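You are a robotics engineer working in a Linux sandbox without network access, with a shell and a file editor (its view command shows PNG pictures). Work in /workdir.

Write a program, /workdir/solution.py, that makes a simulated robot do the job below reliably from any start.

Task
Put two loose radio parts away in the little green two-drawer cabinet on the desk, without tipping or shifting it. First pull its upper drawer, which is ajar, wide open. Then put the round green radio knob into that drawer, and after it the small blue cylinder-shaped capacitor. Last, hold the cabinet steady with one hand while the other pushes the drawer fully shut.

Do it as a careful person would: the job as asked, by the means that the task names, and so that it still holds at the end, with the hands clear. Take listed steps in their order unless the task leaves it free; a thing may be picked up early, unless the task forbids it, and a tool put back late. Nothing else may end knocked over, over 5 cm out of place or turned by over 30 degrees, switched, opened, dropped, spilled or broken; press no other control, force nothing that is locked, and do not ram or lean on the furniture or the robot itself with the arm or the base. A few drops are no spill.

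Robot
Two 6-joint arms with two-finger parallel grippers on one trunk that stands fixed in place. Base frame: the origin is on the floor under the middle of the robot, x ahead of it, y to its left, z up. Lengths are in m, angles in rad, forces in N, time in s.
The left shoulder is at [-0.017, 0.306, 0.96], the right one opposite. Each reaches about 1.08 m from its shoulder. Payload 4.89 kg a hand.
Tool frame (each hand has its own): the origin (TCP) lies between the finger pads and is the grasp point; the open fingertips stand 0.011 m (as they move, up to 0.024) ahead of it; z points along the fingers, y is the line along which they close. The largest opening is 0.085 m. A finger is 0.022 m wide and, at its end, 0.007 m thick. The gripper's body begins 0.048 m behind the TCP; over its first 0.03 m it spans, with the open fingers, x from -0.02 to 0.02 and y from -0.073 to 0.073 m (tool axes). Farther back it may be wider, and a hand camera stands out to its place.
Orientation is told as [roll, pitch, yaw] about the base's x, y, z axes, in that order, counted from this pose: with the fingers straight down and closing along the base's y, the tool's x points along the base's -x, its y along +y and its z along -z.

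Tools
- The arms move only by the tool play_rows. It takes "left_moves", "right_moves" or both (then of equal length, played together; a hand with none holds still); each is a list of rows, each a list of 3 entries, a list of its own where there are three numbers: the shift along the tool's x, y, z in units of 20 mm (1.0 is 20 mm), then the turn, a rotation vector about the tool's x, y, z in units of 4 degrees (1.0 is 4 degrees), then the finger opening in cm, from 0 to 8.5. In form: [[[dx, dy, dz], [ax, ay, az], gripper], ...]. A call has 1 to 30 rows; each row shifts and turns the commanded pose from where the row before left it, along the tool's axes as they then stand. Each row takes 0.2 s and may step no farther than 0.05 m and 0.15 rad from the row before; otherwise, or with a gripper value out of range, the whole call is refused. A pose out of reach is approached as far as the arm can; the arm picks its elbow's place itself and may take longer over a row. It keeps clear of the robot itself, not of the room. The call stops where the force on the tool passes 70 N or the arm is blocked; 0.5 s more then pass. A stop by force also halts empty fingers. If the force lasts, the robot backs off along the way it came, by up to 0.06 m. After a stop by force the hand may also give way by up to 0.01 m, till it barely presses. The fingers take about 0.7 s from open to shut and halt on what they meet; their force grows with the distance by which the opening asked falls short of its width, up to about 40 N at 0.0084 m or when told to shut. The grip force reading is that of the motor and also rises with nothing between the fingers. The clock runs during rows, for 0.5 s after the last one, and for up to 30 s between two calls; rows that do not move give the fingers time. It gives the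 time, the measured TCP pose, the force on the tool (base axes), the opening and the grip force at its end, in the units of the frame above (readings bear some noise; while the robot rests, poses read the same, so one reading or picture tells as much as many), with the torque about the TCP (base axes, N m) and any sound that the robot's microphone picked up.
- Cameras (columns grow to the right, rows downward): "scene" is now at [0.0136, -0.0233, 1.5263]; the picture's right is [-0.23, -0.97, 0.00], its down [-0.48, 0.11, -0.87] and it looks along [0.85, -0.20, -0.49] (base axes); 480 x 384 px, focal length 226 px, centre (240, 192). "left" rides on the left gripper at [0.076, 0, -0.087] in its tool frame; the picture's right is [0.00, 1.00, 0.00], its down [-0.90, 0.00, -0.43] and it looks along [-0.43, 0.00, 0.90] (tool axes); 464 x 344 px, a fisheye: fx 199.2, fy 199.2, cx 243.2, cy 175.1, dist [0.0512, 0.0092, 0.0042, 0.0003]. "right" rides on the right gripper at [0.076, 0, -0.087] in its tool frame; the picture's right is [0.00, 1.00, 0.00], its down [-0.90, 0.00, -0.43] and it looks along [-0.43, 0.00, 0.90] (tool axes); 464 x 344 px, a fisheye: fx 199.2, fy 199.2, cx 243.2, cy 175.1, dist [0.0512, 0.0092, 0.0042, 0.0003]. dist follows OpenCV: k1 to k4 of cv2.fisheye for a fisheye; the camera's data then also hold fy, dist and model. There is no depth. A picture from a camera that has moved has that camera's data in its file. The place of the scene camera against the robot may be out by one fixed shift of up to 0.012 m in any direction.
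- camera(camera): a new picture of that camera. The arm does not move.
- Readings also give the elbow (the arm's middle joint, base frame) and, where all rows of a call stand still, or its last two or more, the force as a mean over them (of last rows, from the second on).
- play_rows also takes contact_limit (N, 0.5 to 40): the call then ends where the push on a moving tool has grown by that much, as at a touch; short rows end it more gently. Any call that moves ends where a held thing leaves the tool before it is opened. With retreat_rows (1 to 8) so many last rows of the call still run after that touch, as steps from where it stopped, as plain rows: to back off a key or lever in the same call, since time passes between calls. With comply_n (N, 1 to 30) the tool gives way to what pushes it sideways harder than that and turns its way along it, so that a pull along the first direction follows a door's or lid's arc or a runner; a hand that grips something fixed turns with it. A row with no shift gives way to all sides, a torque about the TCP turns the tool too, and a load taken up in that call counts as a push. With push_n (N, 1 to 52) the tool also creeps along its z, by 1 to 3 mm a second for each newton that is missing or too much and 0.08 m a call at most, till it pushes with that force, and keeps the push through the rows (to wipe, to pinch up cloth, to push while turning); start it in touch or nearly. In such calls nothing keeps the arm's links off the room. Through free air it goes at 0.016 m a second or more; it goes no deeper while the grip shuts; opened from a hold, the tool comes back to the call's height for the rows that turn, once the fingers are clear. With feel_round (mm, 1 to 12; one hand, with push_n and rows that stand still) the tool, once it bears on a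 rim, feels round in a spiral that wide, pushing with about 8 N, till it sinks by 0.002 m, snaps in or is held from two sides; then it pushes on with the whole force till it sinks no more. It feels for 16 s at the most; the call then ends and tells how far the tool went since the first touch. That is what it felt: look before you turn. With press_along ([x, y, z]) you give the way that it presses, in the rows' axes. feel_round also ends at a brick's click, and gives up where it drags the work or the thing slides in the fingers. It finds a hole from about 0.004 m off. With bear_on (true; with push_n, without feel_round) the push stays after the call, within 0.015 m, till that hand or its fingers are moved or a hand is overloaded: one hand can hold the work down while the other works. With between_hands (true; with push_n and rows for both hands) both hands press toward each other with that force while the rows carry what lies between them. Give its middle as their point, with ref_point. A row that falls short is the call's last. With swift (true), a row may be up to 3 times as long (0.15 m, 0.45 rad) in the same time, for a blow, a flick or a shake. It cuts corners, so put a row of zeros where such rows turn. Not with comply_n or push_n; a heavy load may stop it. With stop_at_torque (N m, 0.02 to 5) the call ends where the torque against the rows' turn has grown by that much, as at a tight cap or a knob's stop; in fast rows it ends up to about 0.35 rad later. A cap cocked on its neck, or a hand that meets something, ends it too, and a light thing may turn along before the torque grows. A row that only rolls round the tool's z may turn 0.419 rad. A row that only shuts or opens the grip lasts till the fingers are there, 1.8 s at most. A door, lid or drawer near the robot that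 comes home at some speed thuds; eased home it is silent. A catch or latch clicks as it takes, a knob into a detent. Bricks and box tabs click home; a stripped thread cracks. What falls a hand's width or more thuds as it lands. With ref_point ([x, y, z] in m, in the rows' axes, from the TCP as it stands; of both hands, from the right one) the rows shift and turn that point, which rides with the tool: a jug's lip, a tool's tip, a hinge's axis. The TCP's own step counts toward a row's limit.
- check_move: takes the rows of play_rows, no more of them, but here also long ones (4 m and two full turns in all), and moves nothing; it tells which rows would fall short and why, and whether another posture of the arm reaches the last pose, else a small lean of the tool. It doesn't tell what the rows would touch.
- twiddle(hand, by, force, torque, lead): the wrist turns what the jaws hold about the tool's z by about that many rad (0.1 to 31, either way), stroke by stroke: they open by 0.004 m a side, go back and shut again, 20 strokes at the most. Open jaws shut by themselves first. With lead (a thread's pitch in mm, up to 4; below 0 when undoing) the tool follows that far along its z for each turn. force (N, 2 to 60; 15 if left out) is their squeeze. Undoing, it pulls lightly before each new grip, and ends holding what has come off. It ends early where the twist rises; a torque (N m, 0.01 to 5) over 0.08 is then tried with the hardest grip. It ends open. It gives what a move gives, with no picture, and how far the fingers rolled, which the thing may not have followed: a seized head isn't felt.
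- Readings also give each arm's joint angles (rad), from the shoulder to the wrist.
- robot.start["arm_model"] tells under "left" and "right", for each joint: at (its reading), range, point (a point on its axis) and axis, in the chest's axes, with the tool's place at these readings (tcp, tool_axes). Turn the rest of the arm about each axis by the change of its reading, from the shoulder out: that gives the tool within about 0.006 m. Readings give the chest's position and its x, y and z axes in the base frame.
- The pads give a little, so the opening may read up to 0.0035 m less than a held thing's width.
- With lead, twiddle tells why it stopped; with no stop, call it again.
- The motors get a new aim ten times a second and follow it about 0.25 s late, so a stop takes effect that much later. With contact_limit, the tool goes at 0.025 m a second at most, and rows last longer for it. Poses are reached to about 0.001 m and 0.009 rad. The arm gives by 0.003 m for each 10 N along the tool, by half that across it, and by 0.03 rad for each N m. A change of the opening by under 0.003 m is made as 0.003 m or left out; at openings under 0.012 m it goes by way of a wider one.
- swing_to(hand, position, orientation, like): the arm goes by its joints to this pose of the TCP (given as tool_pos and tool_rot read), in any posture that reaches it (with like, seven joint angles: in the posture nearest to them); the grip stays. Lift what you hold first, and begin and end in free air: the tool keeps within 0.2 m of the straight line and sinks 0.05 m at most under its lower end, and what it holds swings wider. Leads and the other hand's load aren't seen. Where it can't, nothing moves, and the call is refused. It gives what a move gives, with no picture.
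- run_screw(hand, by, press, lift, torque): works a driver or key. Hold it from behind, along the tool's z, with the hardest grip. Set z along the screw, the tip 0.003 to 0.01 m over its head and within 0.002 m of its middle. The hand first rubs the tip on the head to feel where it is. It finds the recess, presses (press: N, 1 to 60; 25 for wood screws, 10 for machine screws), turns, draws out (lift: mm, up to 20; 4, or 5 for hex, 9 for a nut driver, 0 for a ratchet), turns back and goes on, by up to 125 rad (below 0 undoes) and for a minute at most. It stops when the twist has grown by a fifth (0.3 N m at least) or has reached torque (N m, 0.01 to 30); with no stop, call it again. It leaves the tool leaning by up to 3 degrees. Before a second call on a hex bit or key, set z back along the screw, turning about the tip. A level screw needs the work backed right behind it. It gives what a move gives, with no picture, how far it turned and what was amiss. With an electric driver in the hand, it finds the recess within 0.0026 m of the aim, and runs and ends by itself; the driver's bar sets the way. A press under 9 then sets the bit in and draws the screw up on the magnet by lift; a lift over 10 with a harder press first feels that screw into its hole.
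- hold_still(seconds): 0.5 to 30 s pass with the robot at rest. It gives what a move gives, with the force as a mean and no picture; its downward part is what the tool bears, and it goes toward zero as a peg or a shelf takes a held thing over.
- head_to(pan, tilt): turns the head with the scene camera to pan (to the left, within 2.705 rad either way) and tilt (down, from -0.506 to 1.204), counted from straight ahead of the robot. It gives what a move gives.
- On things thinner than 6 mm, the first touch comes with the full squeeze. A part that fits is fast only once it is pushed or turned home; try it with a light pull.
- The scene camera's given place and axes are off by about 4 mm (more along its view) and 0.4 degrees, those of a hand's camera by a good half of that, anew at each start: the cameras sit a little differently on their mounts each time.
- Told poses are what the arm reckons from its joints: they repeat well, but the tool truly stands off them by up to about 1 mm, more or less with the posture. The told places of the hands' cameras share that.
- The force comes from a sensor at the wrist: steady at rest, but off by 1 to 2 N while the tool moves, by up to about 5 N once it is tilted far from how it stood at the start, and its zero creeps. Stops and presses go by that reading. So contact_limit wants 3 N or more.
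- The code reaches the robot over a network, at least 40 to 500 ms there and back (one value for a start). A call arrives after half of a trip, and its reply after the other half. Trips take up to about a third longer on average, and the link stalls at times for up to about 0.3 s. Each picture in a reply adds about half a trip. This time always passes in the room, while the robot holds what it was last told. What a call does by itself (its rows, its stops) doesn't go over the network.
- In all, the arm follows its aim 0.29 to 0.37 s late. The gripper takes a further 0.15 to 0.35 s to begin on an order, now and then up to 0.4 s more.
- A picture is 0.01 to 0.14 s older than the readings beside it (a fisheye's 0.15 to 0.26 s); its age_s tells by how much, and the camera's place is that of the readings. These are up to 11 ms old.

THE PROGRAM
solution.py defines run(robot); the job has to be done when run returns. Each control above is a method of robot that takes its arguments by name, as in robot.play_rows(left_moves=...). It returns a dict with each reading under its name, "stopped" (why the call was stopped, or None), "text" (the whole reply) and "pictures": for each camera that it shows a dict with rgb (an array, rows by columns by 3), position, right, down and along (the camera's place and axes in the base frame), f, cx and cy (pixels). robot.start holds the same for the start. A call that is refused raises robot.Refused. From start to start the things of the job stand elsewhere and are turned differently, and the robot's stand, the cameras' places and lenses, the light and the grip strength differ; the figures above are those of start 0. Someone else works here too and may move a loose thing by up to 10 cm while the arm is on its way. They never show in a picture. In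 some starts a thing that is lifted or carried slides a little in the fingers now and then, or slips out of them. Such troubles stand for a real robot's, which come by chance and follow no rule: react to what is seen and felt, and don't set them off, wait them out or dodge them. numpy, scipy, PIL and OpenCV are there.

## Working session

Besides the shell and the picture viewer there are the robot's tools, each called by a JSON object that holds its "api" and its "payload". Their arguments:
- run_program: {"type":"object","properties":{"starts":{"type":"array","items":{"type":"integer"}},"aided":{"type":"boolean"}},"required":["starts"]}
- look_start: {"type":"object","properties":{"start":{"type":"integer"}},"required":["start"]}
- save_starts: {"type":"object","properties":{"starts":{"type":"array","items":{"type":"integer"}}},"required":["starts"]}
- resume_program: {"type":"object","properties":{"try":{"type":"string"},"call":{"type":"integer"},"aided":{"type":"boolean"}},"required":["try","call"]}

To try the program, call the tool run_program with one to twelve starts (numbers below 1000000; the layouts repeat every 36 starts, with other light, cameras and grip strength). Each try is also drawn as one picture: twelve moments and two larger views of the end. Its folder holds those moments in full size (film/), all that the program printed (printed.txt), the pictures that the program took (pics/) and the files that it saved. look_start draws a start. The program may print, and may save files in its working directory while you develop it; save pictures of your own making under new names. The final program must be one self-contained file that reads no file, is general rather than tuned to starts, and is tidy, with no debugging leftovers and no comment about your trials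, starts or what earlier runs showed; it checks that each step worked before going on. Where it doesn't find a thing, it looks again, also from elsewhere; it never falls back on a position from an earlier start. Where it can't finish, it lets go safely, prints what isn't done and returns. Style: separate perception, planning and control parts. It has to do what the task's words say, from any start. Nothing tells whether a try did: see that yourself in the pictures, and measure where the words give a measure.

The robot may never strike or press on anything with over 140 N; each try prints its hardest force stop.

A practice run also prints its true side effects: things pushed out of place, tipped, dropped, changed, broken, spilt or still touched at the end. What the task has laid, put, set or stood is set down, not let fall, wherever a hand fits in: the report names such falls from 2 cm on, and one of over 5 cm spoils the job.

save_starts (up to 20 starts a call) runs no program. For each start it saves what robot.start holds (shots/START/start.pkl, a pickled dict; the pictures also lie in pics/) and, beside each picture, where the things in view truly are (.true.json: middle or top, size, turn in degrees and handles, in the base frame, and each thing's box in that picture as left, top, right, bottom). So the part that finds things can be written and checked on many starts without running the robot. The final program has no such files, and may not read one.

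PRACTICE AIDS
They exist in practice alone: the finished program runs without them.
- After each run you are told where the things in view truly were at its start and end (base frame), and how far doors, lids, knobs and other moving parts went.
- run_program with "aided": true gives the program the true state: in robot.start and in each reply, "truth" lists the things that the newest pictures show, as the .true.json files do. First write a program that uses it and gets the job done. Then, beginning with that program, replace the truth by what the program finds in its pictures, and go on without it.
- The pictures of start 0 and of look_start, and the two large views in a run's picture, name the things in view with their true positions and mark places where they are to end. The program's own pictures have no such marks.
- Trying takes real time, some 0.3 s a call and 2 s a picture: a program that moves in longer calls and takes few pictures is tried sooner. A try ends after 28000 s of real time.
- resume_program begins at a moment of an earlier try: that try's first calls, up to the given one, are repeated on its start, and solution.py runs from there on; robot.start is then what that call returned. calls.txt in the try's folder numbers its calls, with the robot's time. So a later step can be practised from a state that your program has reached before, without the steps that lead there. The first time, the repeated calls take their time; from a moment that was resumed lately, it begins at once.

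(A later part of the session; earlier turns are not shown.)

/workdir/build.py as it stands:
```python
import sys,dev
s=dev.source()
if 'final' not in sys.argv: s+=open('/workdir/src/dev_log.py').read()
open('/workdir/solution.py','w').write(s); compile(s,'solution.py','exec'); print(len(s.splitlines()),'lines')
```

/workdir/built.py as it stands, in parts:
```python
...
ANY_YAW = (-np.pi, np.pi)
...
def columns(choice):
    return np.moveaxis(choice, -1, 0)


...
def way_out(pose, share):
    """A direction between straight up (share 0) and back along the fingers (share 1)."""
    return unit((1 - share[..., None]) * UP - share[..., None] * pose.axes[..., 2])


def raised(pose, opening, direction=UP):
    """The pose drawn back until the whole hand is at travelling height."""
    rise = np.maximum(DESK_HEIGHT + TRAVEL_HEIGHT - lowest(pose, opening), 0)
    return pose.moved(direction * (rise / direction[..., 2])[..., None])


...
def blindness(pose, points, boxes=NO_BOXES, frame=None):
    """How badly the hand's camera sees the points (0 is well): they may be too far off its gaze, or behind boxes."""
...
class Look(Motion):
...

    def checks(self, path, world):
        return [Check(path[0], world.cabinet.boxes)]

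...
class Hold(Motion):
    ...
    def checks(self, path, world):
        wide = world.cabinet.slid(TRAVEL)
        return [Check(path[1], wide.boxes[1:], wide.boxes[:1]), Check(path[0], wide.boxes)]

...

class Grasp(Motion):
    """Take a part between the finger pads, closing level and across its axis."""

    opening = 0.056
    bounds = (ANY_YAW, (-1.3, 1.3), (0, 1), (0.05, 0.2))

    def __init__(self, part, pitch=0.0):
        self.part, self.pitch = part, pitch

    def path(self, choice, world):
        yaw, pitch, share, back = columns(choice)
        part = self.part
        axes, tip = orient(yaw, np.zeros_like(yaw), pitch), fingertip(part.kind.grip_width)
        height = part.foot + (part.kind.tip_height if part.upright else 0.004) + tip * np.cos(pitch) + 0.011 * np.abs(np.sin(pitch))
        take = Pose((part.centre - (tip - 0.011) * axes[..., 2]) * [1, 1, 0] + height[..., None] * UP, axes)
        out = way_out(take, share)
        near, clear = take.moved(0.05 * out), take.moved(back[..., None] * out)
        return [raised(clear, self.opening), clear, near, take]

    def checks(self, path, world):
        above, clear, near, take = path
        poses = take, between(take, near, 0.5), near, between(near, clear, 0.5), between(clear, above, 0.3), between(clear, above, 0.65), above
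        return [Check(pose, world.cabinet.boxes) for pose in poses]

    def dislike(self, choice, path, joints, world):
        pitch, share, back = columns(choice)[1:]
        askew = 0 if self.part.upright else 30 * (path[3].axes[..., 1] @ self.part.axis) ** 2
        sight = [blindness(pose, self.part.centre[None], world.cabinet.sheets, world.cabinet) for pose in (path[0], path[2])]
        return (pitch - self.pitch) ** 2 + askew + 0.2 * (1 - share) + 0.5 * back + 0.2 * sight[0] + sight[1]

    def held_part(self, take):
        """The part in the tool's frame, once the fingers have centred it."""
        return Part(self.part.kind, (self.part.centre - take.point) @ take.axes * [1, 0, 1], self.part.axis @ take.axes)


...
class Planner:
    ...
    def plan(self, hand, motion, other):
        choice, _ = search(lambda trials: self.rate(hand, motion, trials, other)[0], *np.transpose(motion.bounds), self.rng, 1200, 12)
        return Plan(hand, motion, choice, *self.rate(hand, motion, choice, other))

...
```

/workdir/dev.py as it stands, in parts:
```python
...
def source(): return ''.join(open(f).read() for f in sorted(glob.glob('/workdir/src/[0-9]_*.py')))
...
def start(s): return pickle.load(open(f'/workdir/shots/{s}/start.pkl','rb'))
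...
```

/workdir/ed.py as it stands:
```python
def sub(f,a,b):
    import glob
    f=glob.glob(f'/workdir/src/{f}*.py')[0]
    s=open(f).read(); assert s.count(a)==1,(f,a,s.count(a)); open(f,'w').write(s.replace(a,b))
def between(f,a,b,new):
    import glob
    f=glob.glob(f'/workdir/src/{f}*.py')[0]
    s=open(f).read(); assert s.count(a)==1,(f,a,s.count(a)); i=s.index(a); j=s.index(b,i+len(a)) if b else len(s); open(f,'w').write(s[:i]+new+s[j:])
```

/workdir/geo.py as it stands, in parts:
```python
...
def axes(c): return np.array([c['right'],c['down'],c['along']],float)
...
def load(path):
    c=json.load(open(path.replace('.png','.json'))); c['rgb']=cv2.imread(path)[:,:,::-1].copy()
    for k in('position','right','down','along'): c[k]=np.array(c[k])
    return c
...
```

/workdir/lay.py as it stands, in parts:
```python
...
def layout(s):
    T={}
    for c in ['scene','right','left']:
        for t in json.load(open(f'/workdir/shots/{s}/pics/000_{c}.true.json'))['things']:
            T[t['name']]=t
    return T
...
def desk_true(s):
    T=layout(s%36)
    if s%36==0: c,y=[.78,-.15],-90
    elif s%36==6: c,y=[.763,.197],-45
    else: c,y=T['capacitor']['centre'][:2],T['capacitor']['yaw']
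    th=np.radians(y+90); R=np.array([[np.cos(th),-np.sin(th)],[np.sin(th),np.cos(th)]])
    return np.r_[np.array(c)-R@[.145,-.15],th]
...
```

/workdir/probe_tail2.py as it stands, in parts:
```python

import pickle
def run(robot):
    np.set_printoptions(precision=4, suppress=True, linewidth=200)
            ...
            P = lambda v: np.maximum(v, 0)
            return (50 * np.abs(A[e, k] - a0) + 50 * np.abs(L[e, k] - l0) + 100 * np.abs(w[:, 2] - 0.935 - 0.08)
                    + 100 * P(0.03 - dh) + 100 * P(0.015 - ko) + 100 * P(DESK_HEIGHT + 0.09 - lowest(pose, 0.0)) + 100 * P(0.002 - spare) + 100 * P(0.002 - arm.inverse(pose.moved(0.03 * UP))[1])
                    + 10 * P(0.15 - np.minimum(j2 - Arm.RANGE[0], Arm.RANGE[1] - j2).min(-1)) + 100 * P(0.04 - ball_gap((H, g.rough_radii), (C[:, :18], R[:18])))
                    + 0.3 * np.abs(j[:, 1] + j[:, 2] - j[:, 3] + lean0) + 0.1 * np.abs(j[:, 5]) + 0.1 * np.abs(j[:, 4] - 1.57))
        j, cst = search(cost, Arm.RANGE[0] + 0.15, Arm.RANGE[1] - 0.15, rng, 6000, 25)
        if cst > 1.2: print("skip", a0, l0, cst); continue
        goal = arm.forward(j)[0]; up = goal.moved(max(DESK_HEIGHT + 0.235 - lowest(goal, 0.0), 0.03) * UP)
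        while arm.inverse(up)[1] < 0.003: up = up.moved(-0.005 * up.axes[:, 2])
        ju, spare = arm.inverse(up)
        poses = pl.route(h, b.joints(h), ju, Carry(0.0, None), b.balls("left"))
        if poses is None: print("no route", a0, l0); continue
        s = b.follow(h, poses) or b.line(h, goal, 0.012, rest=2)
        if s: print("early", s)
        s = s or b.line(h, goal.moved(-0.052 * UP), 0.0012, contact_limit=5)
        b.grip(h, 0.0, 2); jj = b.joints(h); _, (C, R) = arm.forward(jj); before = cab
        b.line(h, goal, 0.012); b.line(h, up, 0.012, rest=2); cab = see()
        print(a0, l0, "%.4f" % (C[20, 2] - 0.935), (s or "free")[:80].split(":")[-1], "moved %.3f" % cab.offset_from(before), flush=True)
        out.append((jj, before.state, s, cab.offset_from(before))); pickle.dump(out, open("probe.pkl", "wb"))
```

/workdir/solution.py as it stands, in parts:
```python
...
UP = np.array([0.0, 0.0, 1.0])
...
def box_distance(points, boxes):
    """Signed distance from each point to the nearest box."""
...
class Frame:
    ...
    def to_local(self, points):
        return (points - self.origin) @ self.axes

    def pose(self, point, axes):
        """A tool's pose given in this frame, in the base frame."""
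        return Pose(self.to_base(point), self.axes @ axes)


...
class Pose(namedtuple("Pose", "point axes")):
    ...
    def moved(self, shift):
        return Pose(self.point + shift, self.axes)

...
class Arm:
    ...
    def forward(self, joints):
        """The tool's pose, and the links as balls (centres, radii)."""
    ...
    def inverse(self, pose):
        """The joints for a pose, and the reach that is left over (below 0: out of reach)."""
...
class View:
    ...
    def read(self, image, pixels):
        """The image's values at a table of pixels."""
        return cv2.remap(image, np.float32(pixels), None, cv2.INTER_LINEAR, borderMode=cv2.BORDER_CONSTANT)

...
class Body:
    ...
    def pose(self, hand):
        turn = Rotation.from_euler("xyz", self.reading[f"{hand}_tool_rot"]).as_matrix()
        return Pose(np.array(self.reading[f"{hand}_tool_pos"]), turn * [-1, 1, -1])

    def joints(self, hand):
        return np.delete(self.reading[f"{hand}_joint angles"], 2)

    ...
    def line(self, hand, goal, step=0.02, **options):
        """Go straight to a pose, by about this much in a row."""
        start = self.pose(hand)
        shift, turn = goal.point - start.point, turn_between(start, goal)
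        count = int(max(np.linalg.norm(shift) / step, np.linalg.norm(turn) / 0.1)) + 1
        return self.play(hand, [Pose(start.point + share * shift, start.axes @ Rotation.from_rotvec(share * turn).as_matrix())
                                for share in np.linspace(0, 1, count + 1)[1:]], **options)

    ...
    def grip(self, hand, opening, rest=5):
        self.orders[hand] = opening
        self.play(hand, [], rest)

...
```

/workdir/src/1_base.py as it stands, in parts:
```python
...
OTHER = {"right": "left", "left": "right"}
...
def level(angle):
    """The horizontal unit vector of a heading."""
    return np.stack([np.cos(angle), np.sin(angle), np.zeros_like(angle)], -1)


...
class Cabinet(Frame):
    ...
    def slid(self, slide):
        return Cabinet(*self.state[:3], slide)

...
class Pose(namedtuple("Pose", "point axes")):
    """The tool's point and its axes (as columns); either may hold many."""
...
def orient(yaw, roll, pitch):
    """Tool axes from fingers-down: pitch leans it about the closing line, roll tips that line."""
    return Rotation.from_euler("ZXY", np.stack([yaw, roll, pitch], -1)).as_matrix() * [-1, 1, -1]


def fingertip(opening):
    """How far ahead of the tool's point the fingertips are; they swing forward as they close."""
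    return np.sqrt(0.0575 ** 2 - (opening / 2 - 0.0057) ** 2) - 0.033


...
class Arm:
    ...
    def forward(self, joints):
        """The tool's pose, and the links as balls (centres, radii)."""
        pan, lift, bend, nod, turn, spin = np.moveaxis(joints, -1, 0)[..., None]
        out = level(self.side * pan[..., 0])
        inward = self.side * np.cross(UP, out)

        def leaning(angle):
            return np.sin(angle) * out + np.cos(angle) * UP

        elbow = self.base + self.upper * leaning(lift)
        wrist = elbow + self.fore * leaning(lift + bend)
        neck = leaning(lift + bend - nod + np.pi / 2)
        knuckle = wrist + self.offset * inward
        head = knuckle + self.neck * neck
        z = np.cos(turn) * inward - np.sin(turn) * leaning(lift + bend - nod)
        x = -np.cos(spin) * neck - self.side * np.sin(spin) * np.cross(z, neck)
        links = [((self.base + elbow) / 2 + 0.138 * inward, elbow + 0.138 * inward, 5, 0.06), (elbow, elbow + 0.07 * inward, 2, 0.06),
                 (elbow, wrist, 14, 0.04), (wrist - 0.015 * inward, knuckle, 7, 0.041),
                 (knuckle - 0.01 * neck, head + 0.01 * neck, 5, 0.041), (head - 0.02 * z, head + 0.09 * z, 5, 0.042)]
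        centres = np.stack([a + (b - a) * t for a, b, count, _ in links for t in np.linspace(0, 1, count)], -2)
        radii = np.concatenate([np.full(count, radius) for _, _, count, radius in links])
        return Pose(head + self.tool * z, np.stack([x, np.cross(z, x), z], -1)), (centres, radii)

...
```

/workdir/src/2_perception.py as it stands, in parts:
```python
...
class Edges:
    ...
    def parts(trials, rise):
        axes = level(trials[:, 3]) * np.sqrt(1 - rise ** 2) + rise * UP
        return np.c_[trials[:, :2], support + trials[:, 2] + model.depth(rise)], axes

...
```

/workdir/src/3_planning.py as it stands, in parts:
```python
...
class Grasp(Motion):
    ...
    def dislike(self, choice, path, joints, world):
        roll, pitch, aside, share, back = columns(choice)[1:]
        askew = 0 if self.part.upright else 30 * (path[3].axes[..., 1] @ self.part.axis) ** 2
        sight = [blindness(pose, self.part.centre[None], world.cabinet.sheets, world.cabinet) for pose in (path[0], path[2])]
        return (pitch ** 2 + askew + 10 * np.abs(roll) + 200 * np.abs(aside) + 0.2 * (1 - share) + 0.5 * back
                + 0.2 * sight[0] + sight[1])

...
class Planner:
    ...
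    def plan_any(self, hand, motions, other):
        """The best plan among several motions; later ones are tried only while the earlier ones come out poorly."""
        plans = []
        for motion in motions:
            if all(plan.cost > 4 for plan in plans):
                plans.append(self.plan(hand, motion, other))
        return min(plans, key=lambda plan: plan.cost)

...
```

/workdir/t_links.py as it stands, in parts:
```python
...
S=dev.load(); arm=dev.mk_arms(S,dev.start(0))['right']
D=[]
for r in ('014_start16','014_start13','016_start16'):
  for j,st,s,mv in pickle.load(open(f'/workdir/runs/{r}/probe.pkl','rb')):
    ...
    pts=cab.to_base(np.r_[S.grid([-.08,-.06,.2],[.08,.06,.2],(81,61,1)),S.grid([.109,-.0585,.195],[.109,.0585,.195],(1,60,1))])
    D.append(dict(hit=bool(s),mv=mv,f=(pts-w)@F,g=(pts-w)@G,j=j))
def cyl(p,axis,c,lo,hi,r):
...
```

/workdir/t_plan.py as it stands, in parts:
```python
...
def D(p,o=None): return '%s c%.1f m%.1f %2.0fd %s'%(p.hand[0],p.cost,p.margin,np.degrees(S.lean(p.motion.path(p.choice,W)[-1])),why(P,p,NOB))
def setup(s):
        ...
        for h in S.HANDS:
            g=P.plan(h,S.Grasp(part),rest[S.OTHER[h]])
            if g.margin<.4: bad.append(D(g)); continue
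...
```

```bash
cd /workdir; head -c 3000 runs/014_start16/printed.txt; echo ----; head -c 2500 runs/013_start31/printed.txt; echo ----; head -c 2500 runs/015_start31/printed.txt; echo; grep -h -i "back" runs/*/calls.txt | head; grep -h -i "blocked" runs/*/calls.txt | head -8
```

```text
15 near [16 15 14] [0.041  0.0442 0.0522] free moved 0.000
17 near [18 19 17] [0.059  0.0657 0.0659]  the arm was blocked (forearm on something outside); the com moved 0.001
skip 19 1.2648583211160942
21 near [21 20 22] [0.0644 0.0646 0.066 ]  the arm was blocked (forearm on something outside); the co moved 0.000
21 near [21 20 22] [0.065  0.0652 0.0667]  the arm was blocked (forearm on something outside); the co moved 0.000
24 near [24 25 23] [0.067  0.0679 0.0686]  the arm was blocked (forearm on something outside); the com moved 0.014
24 near [24 25 23] [0.0671 0.0678 0.0679]  the arm was blocked (forearm on something outside); the com moved 0.003
27 near [28 27 26] [0.0415 0.0436 0.0446] free moved 0.000
27 near [28 27 26] [0.0551 0.0573 0.0588] free moved 0.001
28 near [28 27 26] [0.0679 0.0766 0.0775]  the arm was blocked (forearm on something outside); the co moved 0.002
30 near [28 26 23] [0.0662 0.0663 0.0663]  the arm was blocked (forearm on something outside); the co moved 0.001
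30 near [24 25 26] [0.0658 0.0658 0.0658]  the arm was blocked (forearm on something outside); the co moved 0.001
32 near [32 34 33] [0.032  0.0414 0.0432] free moved 0.000
32 near [32 34 33] [0.036  0.0454 0.0476] free moved 0.000
33 near [32 33 34] [0.0337 0.039  0.046 ] free moved 0.000
33 near [32 33 34] [0.0345 0.039  0.0468] free moved 0.000
skip 35 1.0425089630385016
skip 35 1.042051306141253
skip 37 2.078767150053081
skip 37 2.011793898657937
skip 37 2.0465126959937407
----
[ 0.799  -0.371   0.0524  0.025 ] [ 1.04  -0.214  0.743]
asked gap 0.0071 got (np.float64(0.020018809676170347), np.int64(21)) [ 1.0442 -0.2197  0.8466] stopped in row 2 (right hand): the arm was blocked (forearm on something outside); the commanded pose is now the measured one
[ 0.799  -0.371   0.0524  0.025 ] [ 1.04  -0.214  0.743]
touch gap (np.float64(0.00498477280139923), np.int64(15)) -0.01827779697225418
stopped in row 25 (right hand): the force on the tool changed by as much as was asked; the commanded pose now lies on the row's line, as far along as the tool got [-0.0083 -0.0033  0.0167]
stopped in row 11 (right hand): the arm was blocked (forearm on something outside); the commanded pose is now the measured one [-0.0194  0.0078  0.0038] [-0.9  1.3  0.3]
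[ 0.78   -0.366   0.0524  0.025 ] [0. 0. 0.] {'name': 'radio knob', 'centre': [1.04, -0.214, 0.743], 'size': [0.028, 0.028, 0.017], 'yaw': -22.0, 'tilt': 0, 'foot_top_z': [0.735, 0.752]}
----
skip -0.11 0.0 6.57261670279077
skip -0.08 0.0 5.0659863643288645
skip -0.06 0.0 4.0549290620526905
skip -0.04 0.0 3.054957102200176
skip -0.02 0.0 2.1053349533259826
0.01 0.0 0.0587  the arm was blocked (forearm on something outsid moved 0.003
skip -0.05 -0.06 3.751949739487941
skip -0.05 -0.04 3.910266094682491
skip -0.05 0.045 3.418155457437331
skip -0.05 0.065 3.3326049515998553
skip -0.05 0.09 3.692825183860824
skip -0.02 -0.06 2.1780969775199
skip -0.02 -0.04 2.2999164604654494
skip -0.02 0.045 1.8901321466050336
skip -0.02 0.065 1.8221628266179797
skip -0.02 0.09 2.2021672351519674
```

```bash
cd /workdir; head -70 runs/016_start16/calls.txt | cut -c1-200; tail -32 runs/013_start31/solution.py
```

```text
1 0.1 s camera
2 3.2 s play_rows
3 10.1 s play_rows
4 14.1 s play_rows
5 20.8 s play_rows
6 24.3 s play_rows
7 25.5 s play_rows
8 27.2 s play_rows
9 31.2 s play_rows
10 31.3 s camera
11 34.3 s play_rows
12 36.9 s play_rows
13 43.6 s play_rows
14 47.4 s play_rows
15 48.5 s play_rows
16 50.0 s play_rows
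17 52.6 s play_rows
18 52.7 s camera
19 60.5 s play_rows
20 62.7 s play_rows
21 69.4 s play_rows
22 73.0 s play_rows
23 74.2 s play_rows
24 75.7 s play_rows
25 78.0 s play_rows
26 78.2 s camera
27 81.0 s play_rows
28 84.0 s play_rows
29 90.7 s play_rows
30 94.8 s play_rows
31 95.9 s play_rows
32 97.0 s play_rows
33 100.0 s play_rows
34 100.1 s camera
35 102.7 s play_rows
36 105.8 s play_rows
37 112.6 s play_rows
38 114.1 s play_rows
39 115.2 s play_rows
40 116.4 s play_rows
41 119.5 s play_rows
42 119.7 s camera
43 122.6 s play_rows
44 124.6 s play_rows
45 130.6 s play_rows
46 131.7 s play_rows
47 132.7 s play_rows
48 134.8 s play_rows
49 135.0 s camera
50 148.2 s play_rows
51 150.1 s play_rows
52 156.8 s play_rows
53 160.3 s play_rows
54 161.5 s play_rows
55 163.2 s play_rows
56 165.1 s play_rows
57 165.3 s camera
58 175.7 s play_rows
59 179.1 s play_rows
60 182.4 s play_rows
61 189.2 s play_rows
62 192.7 s play_rows
63 193.8 s play_rows
64 195.4 s play_rows
65 198.9 s play_rows
66 199.1 s camera
67 202.3 s play_rows
68 205.8 s play_rows
69 212.6 s play_rows
70 216.1 s play_rows
    b = Body(robot); h = "right"; arm = b.arms[h]; T = {}
    def see():
        for t in robot.camera(camera="right")["truth"] + robot.camera(camera="scene")["truth"]: T[t["name"]] = t
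        t = T["card file"]; return Cabinet(*t["centre"][:2], np.radians(t["yaw"] - 90), 0.025), np.array(T["radio knob"]["centre"])
    for t in robot.start["truth"]: T[t["name"]] = t
    cab, knob = see(); print(cab.state, knob)
    F = np.float64
    def gap(p):
        _, (c, r) = arm.forward(arm.inverse(p)[0]); d = box_distance(cab.to_local(c), cab.boxes) - r
        return d.min(), d.argmin()
    b.orders[h] = 0.0
    ax = orient(F(0.1), F(0), F(-0.55))
    b.line(h, Pose(np.array([0.8, -0.22, 1.05]), ax), 0.03, rest=2)
    p = Pose(np.array([1.04, -0.22, 0.95]), ax); b.line(h, p, rest=2); cab, knob = see()
    while gap(p)[0] > 0.008: p = p.moved(-0.001 * UP)
    b.line(h, p, 0.01, rest=3)
    for k in range(9):
        b.line(h, p.moved(-0.002 * k * UP), rest=3); q = b.pose(h)
        print("asked gap %.4f" % gap(p.moved(-0.002 * k * UP))[0], "got", gap(q), q.point, b.reading["stopped"])
        if b.reading["stopped"] or q.point[2] - p.point[2] + 0.002 * k > 0.004: break
    b.line(h, p.moved(0.05 * UP), 0.01, rest=2)
    cab, knob = see(); print(cab.state, knob)
    ax = orient(F(0.1), F(0), F(-0.27)); hand = gripper(0.0)
    balls = hand.centres[hand.corner] @ ax.T; tip = balls[balls[:, 2] < balls[:, 2].min() + 0.002].mean(0) - 0.001 * UP
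    touch = Pose(knob * [1, 1, 0] + (DESK_HEIGHT + 0.017) * UP - tip, ax)
    print("touch gap", gap(touch), arm.inverse(touch)[1])
    b.line(h, touch.moved(0.05 * UP), 0.01, rest=2); b.line(h, touch.moved(0.005 * UP), 0.005, rest=2)
    print(b.line(h, touch.moved(-0.004 * UP), 0.001, contact_limit=3.0), b.pose(h).point - touch.point)
    start = b.pose(h)
    print(b.line(h, start.moved(np.array([-0.05, 0.02, 0])), 0.003, push_n=5.0, press_along=(-UP @ ax).tolist()), b.pose(h).point - start.point, b.force(h))
    b.line(h, b.pose(h).moved(0.06 * UP), 0.01, rest=2)
    cab, now = see(); print(cab.state, now - knob, T["radio knob"])
```

```bash
cd /workdir; python - <<'E'
import dev
t=open('probe_tail2.py').read()
t=t.replace('import pickle\n','import pickle, threading, os\n_w=threading.Timer(1500,lambda:os._exit(3)); _w.daemon=True; _w.start()\n')
t=t.replace('''    targets = [(a, l) for a in (-0.11, -0.08, -0.06, -0.04, -0.02, 0.01) for l in (0.0,)] + [(a, l) for a in (-0.05, -0.02, 0.02) for l in (-0.06, -0.04, 0.045, 0.065, 0.09)] \\
        + [(a, l) for a in (-0.07, -0.05, -0.03, 0.0) for l in (0.11, 0.134, 0.16)]''','''    targets = [(-0.06,0.),(-0.04,0.),(-0.02,0.),(0.01,0.),(0.03,0.),(0.02,-0.04),(0.02,0.045),(0.02,0.09),(0.,0.134),(0.,0.16),(-0.03,0.134)]''')
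t=t.replace("while arm.inverse(up)[1] < 0.003: up = up.moved(-0.005 * up.axes[:, 2])","for _ in range(30):\n            if arm.inverse(up)[1] < 0.003: up = up.moved(-0.005 * up.axes[:, 2])")
t=t.replace('''        s = s or b.line(h, goal.moved(-0.052 * UP), 0.0012, contact_limit=5)
        b.grip(h, 0.0, 2); jj = b.joints(h); _, (C, R) = arm.forward(jj); before = cab
''','''        jj = b.joints(h); tr = []
        for k in range(6, 30):
            if s: break
            g = goal.moved(-0.002 * k * UP); s = b.line(h, g, 0.002, rest=2)
            _, (C, R) = arm.forward(b.joints(h)); dd = box_distance(cab.to_local(C), cab.boxes) - R
            tr.append("%.0f/%.0f" % (dd.min() * 1e3, (b.pose(h).point - g.point)[2] * 1e3))
            if s or (b.pose(h).point - g.point)[2] > 0.003: break
            jj = b.joints(h)
        _, (C, R) = arm.forward(jj); before = cab; dd = box_distance(cab.to_local(C), cab.boxes) - R
        print("   gap/err", *tr[-6:], "ball", dd.argmin())
''')
open('probe_tail3.py','w').write(t)
open('solution.py','w').write(dev.source()+t); compile(open('solution.py').read(),'s','exec')
E
grep -n "while" solution.py
```

```text
1148:        """The best plan among several motions; later ones are tried only while the earlier ones come out poorly."""
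1365:        while self.ways_out[hand]:
1456:        """Bring the hands to where their plans at the cabinet begin, and make sure that it has not moved meanwhile."""
1572:        """Push the drawer in to this slide while the other hand holds the cabinet; to 0, it is eased home."""
```

{"api": "run_program", "payload": {"starts": [16], "aided": true}}

```text
start 16: the program ran to its end; ended at 333 s after 186 calls; force stops 0; side effects: none; picture: runs/017_start16/film.png
truly, at the start (base frame, m): upper card file drawer middle [0.687, -0.419, 0.869], slid to 0.025 (shut 0.0, open 0.116); radio knob middle [0.867, -0.245, 0.743], turned 179.0 degrees; capacitor middle [0.73, -0.15, 0.755], turned -90.0 degrees; card file middle [0.659, -0.381, 0.835], turned 36.0 degrees
truly, at the end (base frame, m): upper card file drawer middle [0.688, -0.424, 0.869], slid to 0.025 (shut 0.0, open 0.116); radio knob middle [0.867, -0.245, 0.743], turned 179.0 degrees; capacitor middle [0.73, -0.15, 0.755], turned -90.0 degrees; card file middle [0.661, -0.385, 0.835], turned 34.0 degrees; weather board reset key middle [1.13, -0.52, 1.065], slid to -0.0 (shut 0.0, open 0.003); rechargeable battery middle [1.121, -0.586, 1.057], turned -90.0 degrees; glasses case middle [1.06, -0.45, 0.753], turned -85.0 degrees; desk light switch middle [1.114, -0.225, 0.966], turned to 44.0 degrees (shut 0.0, open 44.0); storage tin middle [1.05, -0.605, 0.77], turned -90.0 degrees; terminal block middle [0.96, -0.55, 0.742], turned 129.0 degrees; paperweight middle [1.05, -0.33, 0.757], turned -70.0 degrees; cellar key middle [1.122, -0.66, 1.165], turned -90.0 degrees; letterbox key middle [1.122, -0.74, 1.165], turned -90.0 degrees; wire spool middle [1.08, -0.7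, 0.744], turned 55.0 degrees; radio knob middle [1.06, -0.77, 0.743], turned -20.0 degrees; cardboard box middle [1.05, -0.11, 0.81], turned -90.0 degrees
truly, parts that move: upper card file drawer slides from 0 (shut) to 116 (open) mm: 25 at the start, 25 to 25 on the way, 25 at the end; weather board reset key slides from 0 (shut) to 3 (open) mm: -0 at the start, -0 to -0 on the way, -0 at the end; paper clamp jaw turns from 0 (shut) to 28 (open) degrees: -0 at the start, -0 to -0 on the way, -0 at the end; keyboard space bar slides from 0 (shut) to 3 (open) mm: -0 at the start, -0 to -0 on the way, -0 at the end; desk light switch turns from 0 (shut) to 44 (open) degrees: 44 at the start, 44 to 44 on the way, 44 at the end
   gap/err 25/-1 24/0 22/-0 20/-0 22/0 19/5 ball 19
-0.06 0.0 0.0409 free moved 0.001
   gap/err 22/-0 21/0 18/-0 17/1 18/2 16/5 ball 21
-0.04 0.0 0.0469 free moved 0.000
   gap/err 23/-1 23/0 21/0 21/-0 19/3 19/5 ball 20
-0.02 0.0 0.0554 free moved 0.003
   gap/err 29/0 26/0 23/3 24/5 ball 22
0.01 0.0 0.0640 free moved 0.000
   gap/err 28/0 27/-0 24/2 25/6 ball 21
0.03 0.0 0.0649 free moved 0.001
   gap/err 4/1 2/0 0/-0 -2/-1 -1/0 -2/0 ball 21
0.02 -0.04 0.0245 free moved 0.009
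   gap/err 24/-0 23/-0 20/-0 21/1 20/3 18/7 ball 23
0.02 0.045 0.0606 free moved 0.000
   gap/err 16/1 13/-0 12/-0 12/1 11/3 11/7 ball 28
0.02 0.09 0.0567 free moved 0.000
   gap/err 19/-0 17/0 17/0 14/0 13/3 ball 28
0.0 0.134 0.0624 free moved 0.000
   gap/err -3/1 -4/-1 -5/1 -9/-0 -8/-1 -9/1 ball 28
0.0 0.16 0.0219 free moved 0.009
   gap/err 13/-0 11/-0 11/1 8/0 8/3 6/3 ball 28
-0.03 0.134 0.0499 free moved 0.005
```

```bash
cd /workdir; python build.py; export OMP_NUM_THREADS=1 OPENBLAS_NUM_THREADS=1
sed -i "s/for r in ('014_start16','014_start13','016_start16'):/for r in ('014_start16','014_start13','016_start16','017_start16'):/; s/D.append(dict(hit=bool(s),/D.append(dict(run=r[:3],hit=bool(s),/" t_links.py
cat > t_links3.py <<'E'
from t_links import *
import matplotlib; 
E
python -c "import matplotlib" 2>&1
cat > t_links3.py <<'E'
from t_links import *
N=[d for d in D if d['run']=='017']; con=[0,1,2,3,4,6,7,8,10]
free=[d for d in D if not d['hit'] and d['mv']<.003 and d['run']!='017']+[N[i] for i in con]+[d for d in D if d['hit']]
for i,d in enumerate(N):
    j=d['j']; print(i,'pitch %.0f neck %.0f'%(np.degrees(j[1]+j[2]-np.pi/2),np.degrees(j[1]+j[2]-j[3])),end=' ')
    for fr,c in (('f',[0,0,0]),('g',[0,.134,0])):
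        p=d[fr]; dd=np.linalg.norm(p-c,axis=1); k=dd.argmin(); print(fr,'%.0f'%(dd[k]*1e3),(p[k]*1e3).round(0),end=' ')
    print()
# maximal free-carved volume: which voxels are never inside / below the cabinet top in any free pose
from scipy.spatial import cKDTree
for fr,c in (('f',np.array([0,0,0.])),('g',np.array([0,.134,0]))):
    P=np.concatenate([d[fr][np.linalg.norm(d[fr]-c,axis=1)<.1] for d in free])
    print(fr,'min radius about lateral axis, by lateral (rows) and angle from -normal toward +along (cols -80..80)')
    for l in np.arange(-.05,.07,.01)+c[1]:
        m=np.abs(P[:,1]-l)<.005; r=np.hypot(P[m,0],P[m,2]); a=np.degrees(np.arctan2(P[m,0],-P[m,2]))
        print('%4.0f'%(l*1e3),*['%3.0f'%(r[np.abs(a-b)<10].min()*1e3) if (np.abs(a-b)<10).any() else '  .' for b in range(-120,101,20)])
E
timeout 300 python t_links3.py
```

```text
1801 lines
Traceback (most recent call last):
  File "<string>", line 1, in <module>
    import matplotlib
ModuleNotFoundError: No module named 'matplotlib'
0 pitch 22 neck -40 f 70 [-26. -25. -60.] g 134 [-106.   60.   36.] 
1 pitch 25 neck -44 f 62 [-17.  -0. -60.] g 120 [-97.  70.  29.] 
2 pitch 28 neck -52 f 59 [  8.  -2. -58.] g 109 [-91.  80.  28.] 
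3 pitch 31 neck -53 f 64 [ 33.  -1. -55.] g 93 [-85.  96.   6.] 
4 pitch 34 neck -34 f 65 [ 36.  -1. -54.] g 82 [-71. 106. -30.] 
5 pitch 46 neck -40 f 51 [ 27. -42.  -7.] g 177 [ -1. -40. -31.] 
6 pitch 33 neck -32 f 65 [ 21.  19. -59.] g 71 [-57. 113. -35.] 
7 pitch 34 neck -35 f 67 [ 20.  21. -61.] g 58 [-41. 125. -40.] 
8 pitch 32 neck -46 f 95 [ -4.  48. -82.] g 62 [-45. 133. -43.] 
9 pitch 48 neck -36 f 149 [ 37. 145.   1.] g 34 [-12. 160. -18.] 
10 pitch 28 neck -42 f 103 [-29.  60. -78.] g 58 [-55. 136. -18.] 
f min radius about lateral axis, by lateral (rows) and angle from -normal toward +along (cols -80..80)
 -50   .   .   .   .  83  48  35  35  62  65  76   .
 -40   .   .   .   .  74  60  36  62  62  65  75  92
 -30   .   .   .   .  70  64  58  60  62  65  76  92
 -20   .   .   .   .  77  63  58  60  62  65  75  92
 -10   .   .   .  96  76  68  61  62  62  67  73  92
   0   .   .   .  95  70  59  59  62  64  67  72  92
  10   .   .   .  95  74  50  61  64  64  67  72  92
  20   .   .   .   .  63  49  44  60  65  65  72  92
  30   .   .   .   .  61  55  40  39  59  65  72  92
  40   .   .   .   .  62  47  56  37  59  64  72  92
  50   .   .   .   .  60  45  54  52  59  61  72   .
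  60   .   .   .   .  59  42  38  50  59  65  72   .
g min radius about lateral axis, by lateral (rows) and angle from -normal toward +along (cols -80..80)
  84  57  49  46  55  46  45  49  68  87   .   .   .
  94  58  52  57  55  46  44  50  69  87   .   .   .
 104  65  59  48  55  46  44  44  52  87   .   .   .
 114  64  56  47  55  46  44  44  55  87   .   .   .
 124  61  56  61  55  46  44  44  70  87   .   .   .
 134  74  49  58  55  46  44  44  70  87   .   .   .
 144  70  52  60  55  46  44  44  48  89   .   .   .
 154  62  46  63  55  46  44  44  47   .   .   .   .
 164  60  41  63  54  46  44  44  47  86   .   .   .
 174  61  39  37  56  46  44  44  48  90   .   .   .
 184  54  83  34  56  46  44  44  48   .   .   .   .
 194  48   .  33  32  46  44  44  62   .   .   .   .
```

```bash
cd /workdir; export OMP_NUM_THREADS=1 OPENBLAS_NUM_THREADS=1
python - <<'E'
from ed import *
sub(1,'''        links = [((self.base + elbow) / 2 + 0.138 * inward, elbow + 0.138 * inward, 5, 0.06), (elbow, elbow + 0.07 * inward, 2, 0.06),
                 (elbow, wrist, 14, 0.04), (wrist - 0.015 * inward, knuckle, 7, 0.041),
                 (knuckle - 0.01 * neck, head + 0.01 * neck, 5, 0.041), (head - 0.02 * z, head + 0.09 * z, 5, 0.042)]
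''','''        links = [((self.base + elbow) / 2 + 0.138 * inward, elbow + 0.138 * inward, 5, 0.06),
                 (elbow, elbow + 0.07 * inward, 2, 0.06), (elbow, wrist, 14, 0.04),
                 (wrist - 0.005 * inward, wrist, 1, 0.065), (wrist + 0.03 * inward, knuckle, 5, 0.042),
                 (knuckle - 0.015 * neck, knuckle, 1, 0.052), (knuckle + 0.02 * neck, head + 0.01 * neck, 4, 0.042),
                 (head - 0.02 * z, head + 0.09 * z, 5, 0.042)]
''')
E
cat > t_links4.py <<'E'
from t_links import *
for d in D:
    if d['run']!='017': continue
    _,(C,R)=arm.forward(d['j'])
    pan,lift,bend,nod=d['j'][:4]; out=S.level(arm.side*pan); l=arm.side*np.cross(S.UP,out); le=lambda t:np.sin(t)*out+np.cos(t)*S.UP
    w=arm.base+arm.upper*le(lift)+arm.fore*le(lift+bend); F=np.stack([le(lift+bend),l,le(lift+bend-np.pi/2)],1)
    g=np.linalg.norm(((C-w)@F)[:,None]-d['f'],axis=2).min(1)-R; print('%.0f@%d'%(g.min()*1e3,g.argmin()),end=' ')
E
timeout 100 python t_links4.py; echo; cat knobs.json 2>/dev/null
(timeout 550 python t_plan.py 27 31 15 29 > /tmp/p1.txt 2>&1 &); timeout 550 python t_plan.py 33 5 18 16 > /tmp/p2.txt 2>&1; sleep 20; cat /tmp/p1.txt /tmp/p2.txt
```

```text
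3@21 -4@21 -6@21 -1@21 -0@21 -19@21 1@21 -4@27 -1@27 -20@27 -8@27 
27  36s  PULL r c0.1 m1.7 10d  | l c1.0 m1.4 41d   knob NONE [0.446 0.042]; ajar: r c26.2 m-0.3 15d cabL-0.3,reach0.5,furnH0.5  capa r c0.0 m3.2  2d  > r c0.2 m1.7  9d  [0.143 0.009]  PUSH l c0.3 m1.9 45d  | r c0.5 m1.4 41d 
31  41s  PULL l c0.5 m1.7 62d  | r c1.5 m0.9 15d cabH0.9  knob NONE [0.455 0.039]; ajar: r c75.6 m-1.9 54d furnH-1.9,cabL0.5,furnL0.6  capa r c0.1 m3.1  1d  > r c0.3 m1.6  8d  [ 0.151 -0.003]  PUSH l c0.6 m1.6 62d  | r c4.2 m1.0 19d 
15  42s  PULL l c0.3 m1.8 49d  | r c1.1 m1.1 14d   knob NONE [ 0.302 -0.094]; ajar: r c20.0 m0.1 24d cabH0.1,furnL0.3,cabL0.3  capa r c0.1 m3.6  1d  > r c0.2 m1.7  5d  [ 0.141 -0.006]  PUSH l c0.9 m1.3 65d  | r c1.3 m1.3  5d 
29  41s  PULL r c0.0 m2.7  1d  | l c0.8 m1.4 44d   knob r c5.6 m0.9 64d furnL0.9,cabH1.0,cabL1.0 > r c4.6 m1.0 14d  [0.167 0.008]  capa r c0.1 m4.8  3d  > r c1.5 m0.9 18d cabH0.9 [ 0.128 -0.022]  PUSH r c0.1 m2.1 12d  | l c1.1 m1.4 67d 
33  60s  PULL l c0.9 m1.5 75d  | r c2.2 m0.9 17d cabH0.9  capa r c0.0 m4.5  0d  > r c0.3 m1.5  7d  [ 0.147 -0.006]  PUSH l c1.0 m1.4 76d  | r c7.1 m0.5 22d cabH1.0
5  43s  PULL r c0.0 m3.0  1d  | l c1.9 m0.9 52d cabH0.9  knob r c0.6 m2.1 41d  > r c2.5 m0.8 21d cabH0.8 [ 0.146 -0.026]  capa r c0.0 m4.6  0d  > r c3.4 m0.4  4d cabH0.4 [ 0.103 -0.005]  PUSH r c0.0 m2.0 11d  | l c3.4 m0.9 78d 
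18  66s  PULL NONE  knob r c0.6 m1.2 28d  > r c1.1 m1.4 18d  [ 0.157 -0.024]  capa r c0.0 m4.8  6d  > r c1.0 m1.0  5d cabH1.0 [ 0.124 -0.005]  PUSH r c0.1 m2.1 14d  | l c8.9 m0.7 62d furnH0.7,reach0.7
16  19s  PULL l c0.1 m2.2 24d  | r c0.4 m1.4 28d   knob r c0.2 m2.3 13d  > r c0.7 m1.3 20d  [0.119 0.015]  capa r c0.2 m1.6 10d  > r c0.5 m1.6  9d  [ 0.152 -0.005]  PUSH l c0.2 m2.3 27d  | r c1.0 m1.3 31d 
```

```bash
cd /workdir; python - <<'E'
import lay,numpy as np
from PIL import Image
for s in (27,31,15):
    T=lay.layout(s); print(s,lay.desk_true(s),T['card file']['centre'],T['card file']['yaw']-90,T['radio knob']['centre'])
im=Image.new('RGB',(1440,768))
for i,s in enumerate((27,31,15)):
    im.paste(Image.open(f'shots/{s}/pics/000_scene.png'),(480*i,0)); im.paste(Image.open(f'shots/{s}/pics/000_right.png'),(480*i,384))
im.save('v/a.png')
import pickle
d=pickle.load(open('shots/27/start.pkl','rb')); m=d['arm_model']['right']
for k in m: print(k,m[k])
E
```

```text
27 [0.585 0.    0.   ] [0.748, -0.403, 0.835] -159.0 [1.031, -0.211, 0.743]
31 [0.585 0.    0.   ] [0.799, -0.371, 0.835] 3.0 [1.04, -0.214, 0.743]
15 [0.585 0.    0.   ] [0.752, -0.398, 0.835] 30.0 [0.887, -0.347, 0.743]
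at [-0.56549, -0.29199, 0.0, 1.7078, 1.41738, 1.57202, -0.56653]
range [[-2.96706, 2.96706], [-1.65806, 1.95477], [0.0, 0.0], [0.03491, 2.86234], [-1.15192, 4.76475], [-2.96706, 2.96706], [-3.05433, 3.05433]]
point [[0.06, -0.42, 0.0], [0.1339, -0.3035, 0.0], [0.1339, -0.3035, 0.0], [-0.0395, -0.3486, 0.407], [0.2875, -0.5561, 0.4675], [0.3555, -0.4488, 0.4675], [0.44, -0.5026, 0.3676]]
axis [[0.0, 0.0, 1.0], [0.5358, 0.8444, 0.0], [0.0, 0.0, 0.0], [0.5358, 0.8444, 0.0], [-0.5358, -0.8444, 0.0], [-0.8444, 0.5358, -0.0015], [0.0006, -0.0018, -1.0]]
slides [False, False, False, False, False, False, False]
tcp [0.4401, -0.5028, 0.2256]
tool_axes [[-1.0, -0.001, -0.0006], [-0.001, 1.0, -0.0018], [0.0006, -0.0018, -1.0]]
```

View /workdir/v/a.png

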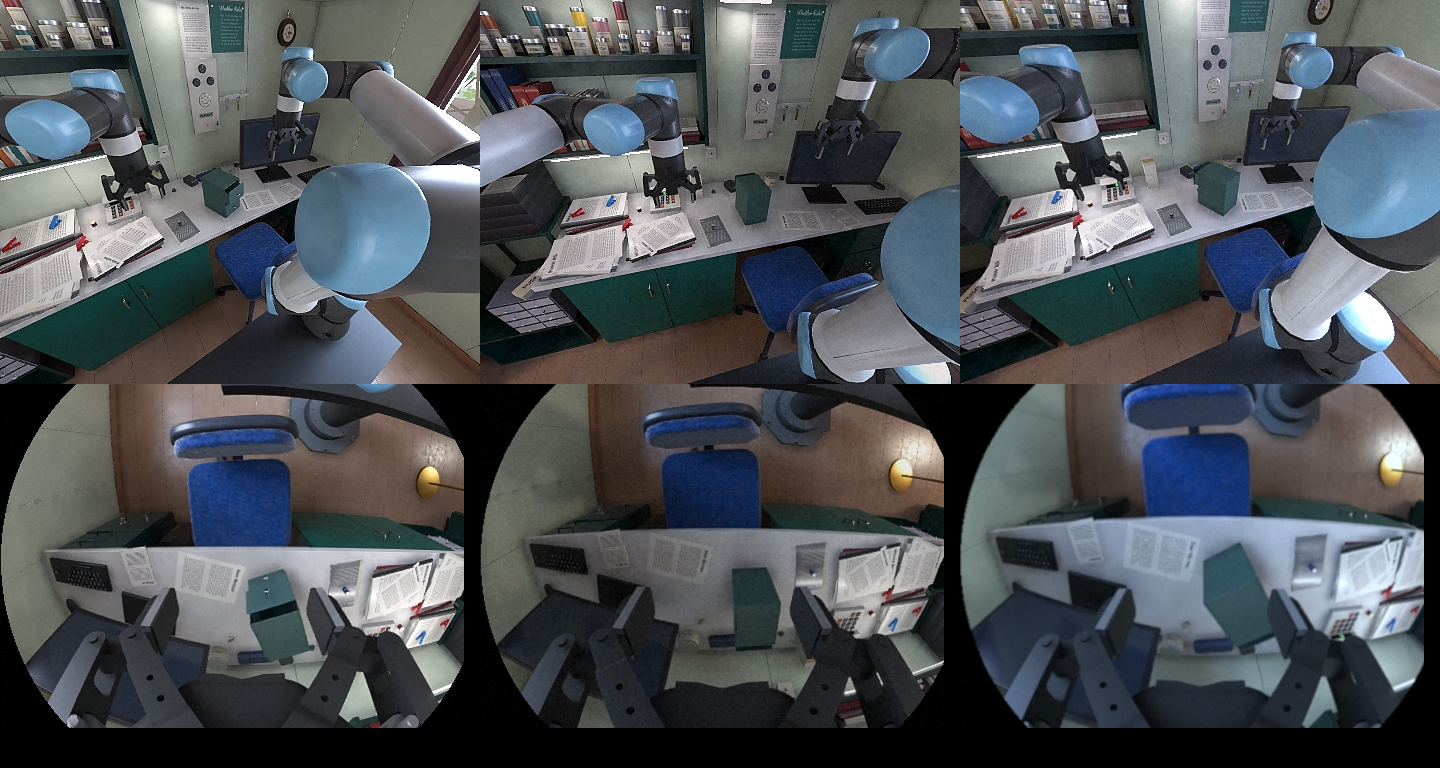

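```bash
cd /workdir; export OMP_NUM_THREADS=1 OPENBLAS_NUM_THREADS=1
python - <<'E'
from ed import *
between(3,'class Grasp(Motion):','    def checks(self, path, world):\n        above, clear, near, take','''class Grasp(Motion):
    """Take a part between the finger pads, closing across its axis. A wider hand may stand off it and sweep it in."""

    OPENINGS = (0.054, 0.082)

    def __init__(self, part, opening):
        self.part, self.opening = part, opening
        play = opening / 2 - 0.021
        self.bounds = (ANY_YAW, (-0.2, 0.2), (-1.3, 1.3), (-0.008, 0.008), (-play, play), (0, 1), (0.05, 0.22))

    def path(self, choice, world):
        yaw, roll, pitch, aside, off, share, back = columns(choice)
        part, axes, tip = self.part, orient(yaw, roll, pitch), fingertip(self.part.kind.grip_width)
        height = part.foot + (part.kind.tip_height if part.upright else 0.004) + 0.012 * np.abs(roll)
        height = height + tip * np.cos(pitch) + 0.011 * np.abs(np.sin(pitch))
        pads = (tip - 0.011) * axes[..., 2] + aside[..., None] * axes[..., 0] + off[..., None] * axes[..., 1]
        take = Pose((part.centre - pads) * [1, 1, 0] + height[..., None] * UP, axes)
        out = way_out(take, share)
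        near, clear = take.moved(0.05 * out), take.moved(back[..., None] * out)
        return [raised(clear, self.opening), clear, near, take]

''')
between(3,'''        roll, pitch, aside, share, back = columns(choice)[1:]''','    def held_part','''        roll, pitch, aside, off, share, back = columns(choice)[1:]
        part, take = self.part, path[3]
        askew = 0 if part.upright else 30 * (take.axes[..., 1] @ part.axis) ** 2
        sight = [blindness(pose, part.centre[None], world.cabinet.sheets, world.cabinet) for pose in (path[0], path[2])]
        half = np.abs(off) + part.kind.grip_width / 2  # where the first finger meets the part, and how far under its top
        tip = take.point[..., 2] + np.sign(off) * half * take.axes[..., 2, 1] + fingertip(2 * half) * take.axes[..., 2, 2]
        bite = 2 * part.centre[2] - part.foot - tip + 0.008 * np.abs(np.sin(pitch))
        return (pitch ** 2 + askew + 10 * np.abs(roll) + 200 * np.abs(aside) + 80 * np.abs(off) + 5000 * np.maximum(0.004 - bite, 0)
                + 0.2 * (1 - share) + 0.5 * back + 0.2 * sight[0] + sight[1])

''')
s=open('t_plan.py').read()
s=s.replace("P.plan(h,S.Grasp(part),rest[S.OTHER[h]])","P.plan_any(h,[S.Grasp(part,o) for o in S.Grasp.OPENINGS],rest[S.OTHER[h]])")
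open('t_plan.py','w').write(s)
E
cat > t_g.py <<'E'
import t_plan as T,sys,numpy as np,time
S=T.S
for s in map(int,sys.argv[1:]):
    W,P,rest=T.setup(s)
    for sl in (.025,.112):
      W.cabinet=W.cabinet.slid(sl)
      for o in S.Grasp.OPENINGS:
        t=time.time(); p=P.plan('right',S.Grasp(W.parts[S.KNOB],o),rest['left']); print(s,sl,o,T.D(p),p.choice.round(3),'%.0fs'%(time.time()-t),flush=True)
E
(timeout 550 python t_g.py 27 31 > /tmp/p1.txt 2>&1 &); timeout 550 python t_g.py 15 29 > /tmp/p2.txt 2>&1; sleep 10; cat /tmp/p1.txt /tmp/p2.txt
```

```text
27 0.025 0.054 r c22.5 m-0.1 15d cabL-0.1,reach0.4,furnH0.6 [ 0.919 -0.145 -0.212 -0.008 -0.001  1.     0.219] 8s
27 0.025 0.082 r c18.5 m0.0 15d cabL0.0,reach0.4,furnH0.7 [ 0.556  0.054 -0.253 -0.008 -0.02   0.978  0.22 ] 8s
27 0.112 0.054 r c23.0 m-0.2 15d cabL-0.2,reach0.4,furnH0.6 [ 1.155 -0.172 -0.205 -0.002 -0.006  0.971  0.178] 8s
27 0.112 0.082 r c13.7 m0.1 13d cabL0.1,reach0.5,furnL0.9 [ 0.869 -0.062 -0.222 -0.008 -0.016  1.     0.218] 8s
31 0.025 0.054 r c65.9 m-1.5 59d furnH-1.5,cabL0.4,deskL0.5 [ 2.582  0.085  1.023  0.006 -0.002  0.964  0.2  ] 1s
15 0.025 0.054 r c14.4 m0.3 21d cabH0.3,cabL0.4,furnL0.4 [-1.879  0.023 -0.37  -0.008 -0.006  0.544  0.05 ] 8s
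15 0.025 0.082 r c7.6 m0.6 16d cabL0.6,cabH0.7,reach0.9 [-1.791  0.    -0.277 -0.008 -0.02   0.827  0.05 ] 8s
15 0.112 0.054 r c87.5 m-2.3  5d cabH-2.3,cabL0.3 [2.423 0.025 0.077 0.004 0.005 0.291 0.212] 1s
15 0.112 0.082 r c79.5 m-2.1  8d cabH-2.1,cabL0.2 [ 1.819  0.001  0.14  -0.001 -0.002  0.915  0.08 ] 1s
29 0.025 0.054 r c1.1 m1.5 50d  [ 2.593 -0.     0.865 -0.    -0.001  0.723  0.078] 1s
29 0.025 0.082 r c1.4 m1.6 50d  [ 2.573 -0.001  0.881  0.002  0.     0.69   0.067] 1s
29 0.112 0.054 r c5.0 m0.9 65d cabH0.9,furnL0.9 [ 1.997 -0.031  1.128  0.001 -0.005  0.998  0.098] 5s
29 0.112 0.082 r c4.8 m0.9 65d cabH0.9,joint1.0 [ 1.997 -0.001  1.129  0.    -0.009  0.742  0.125] 4s
```

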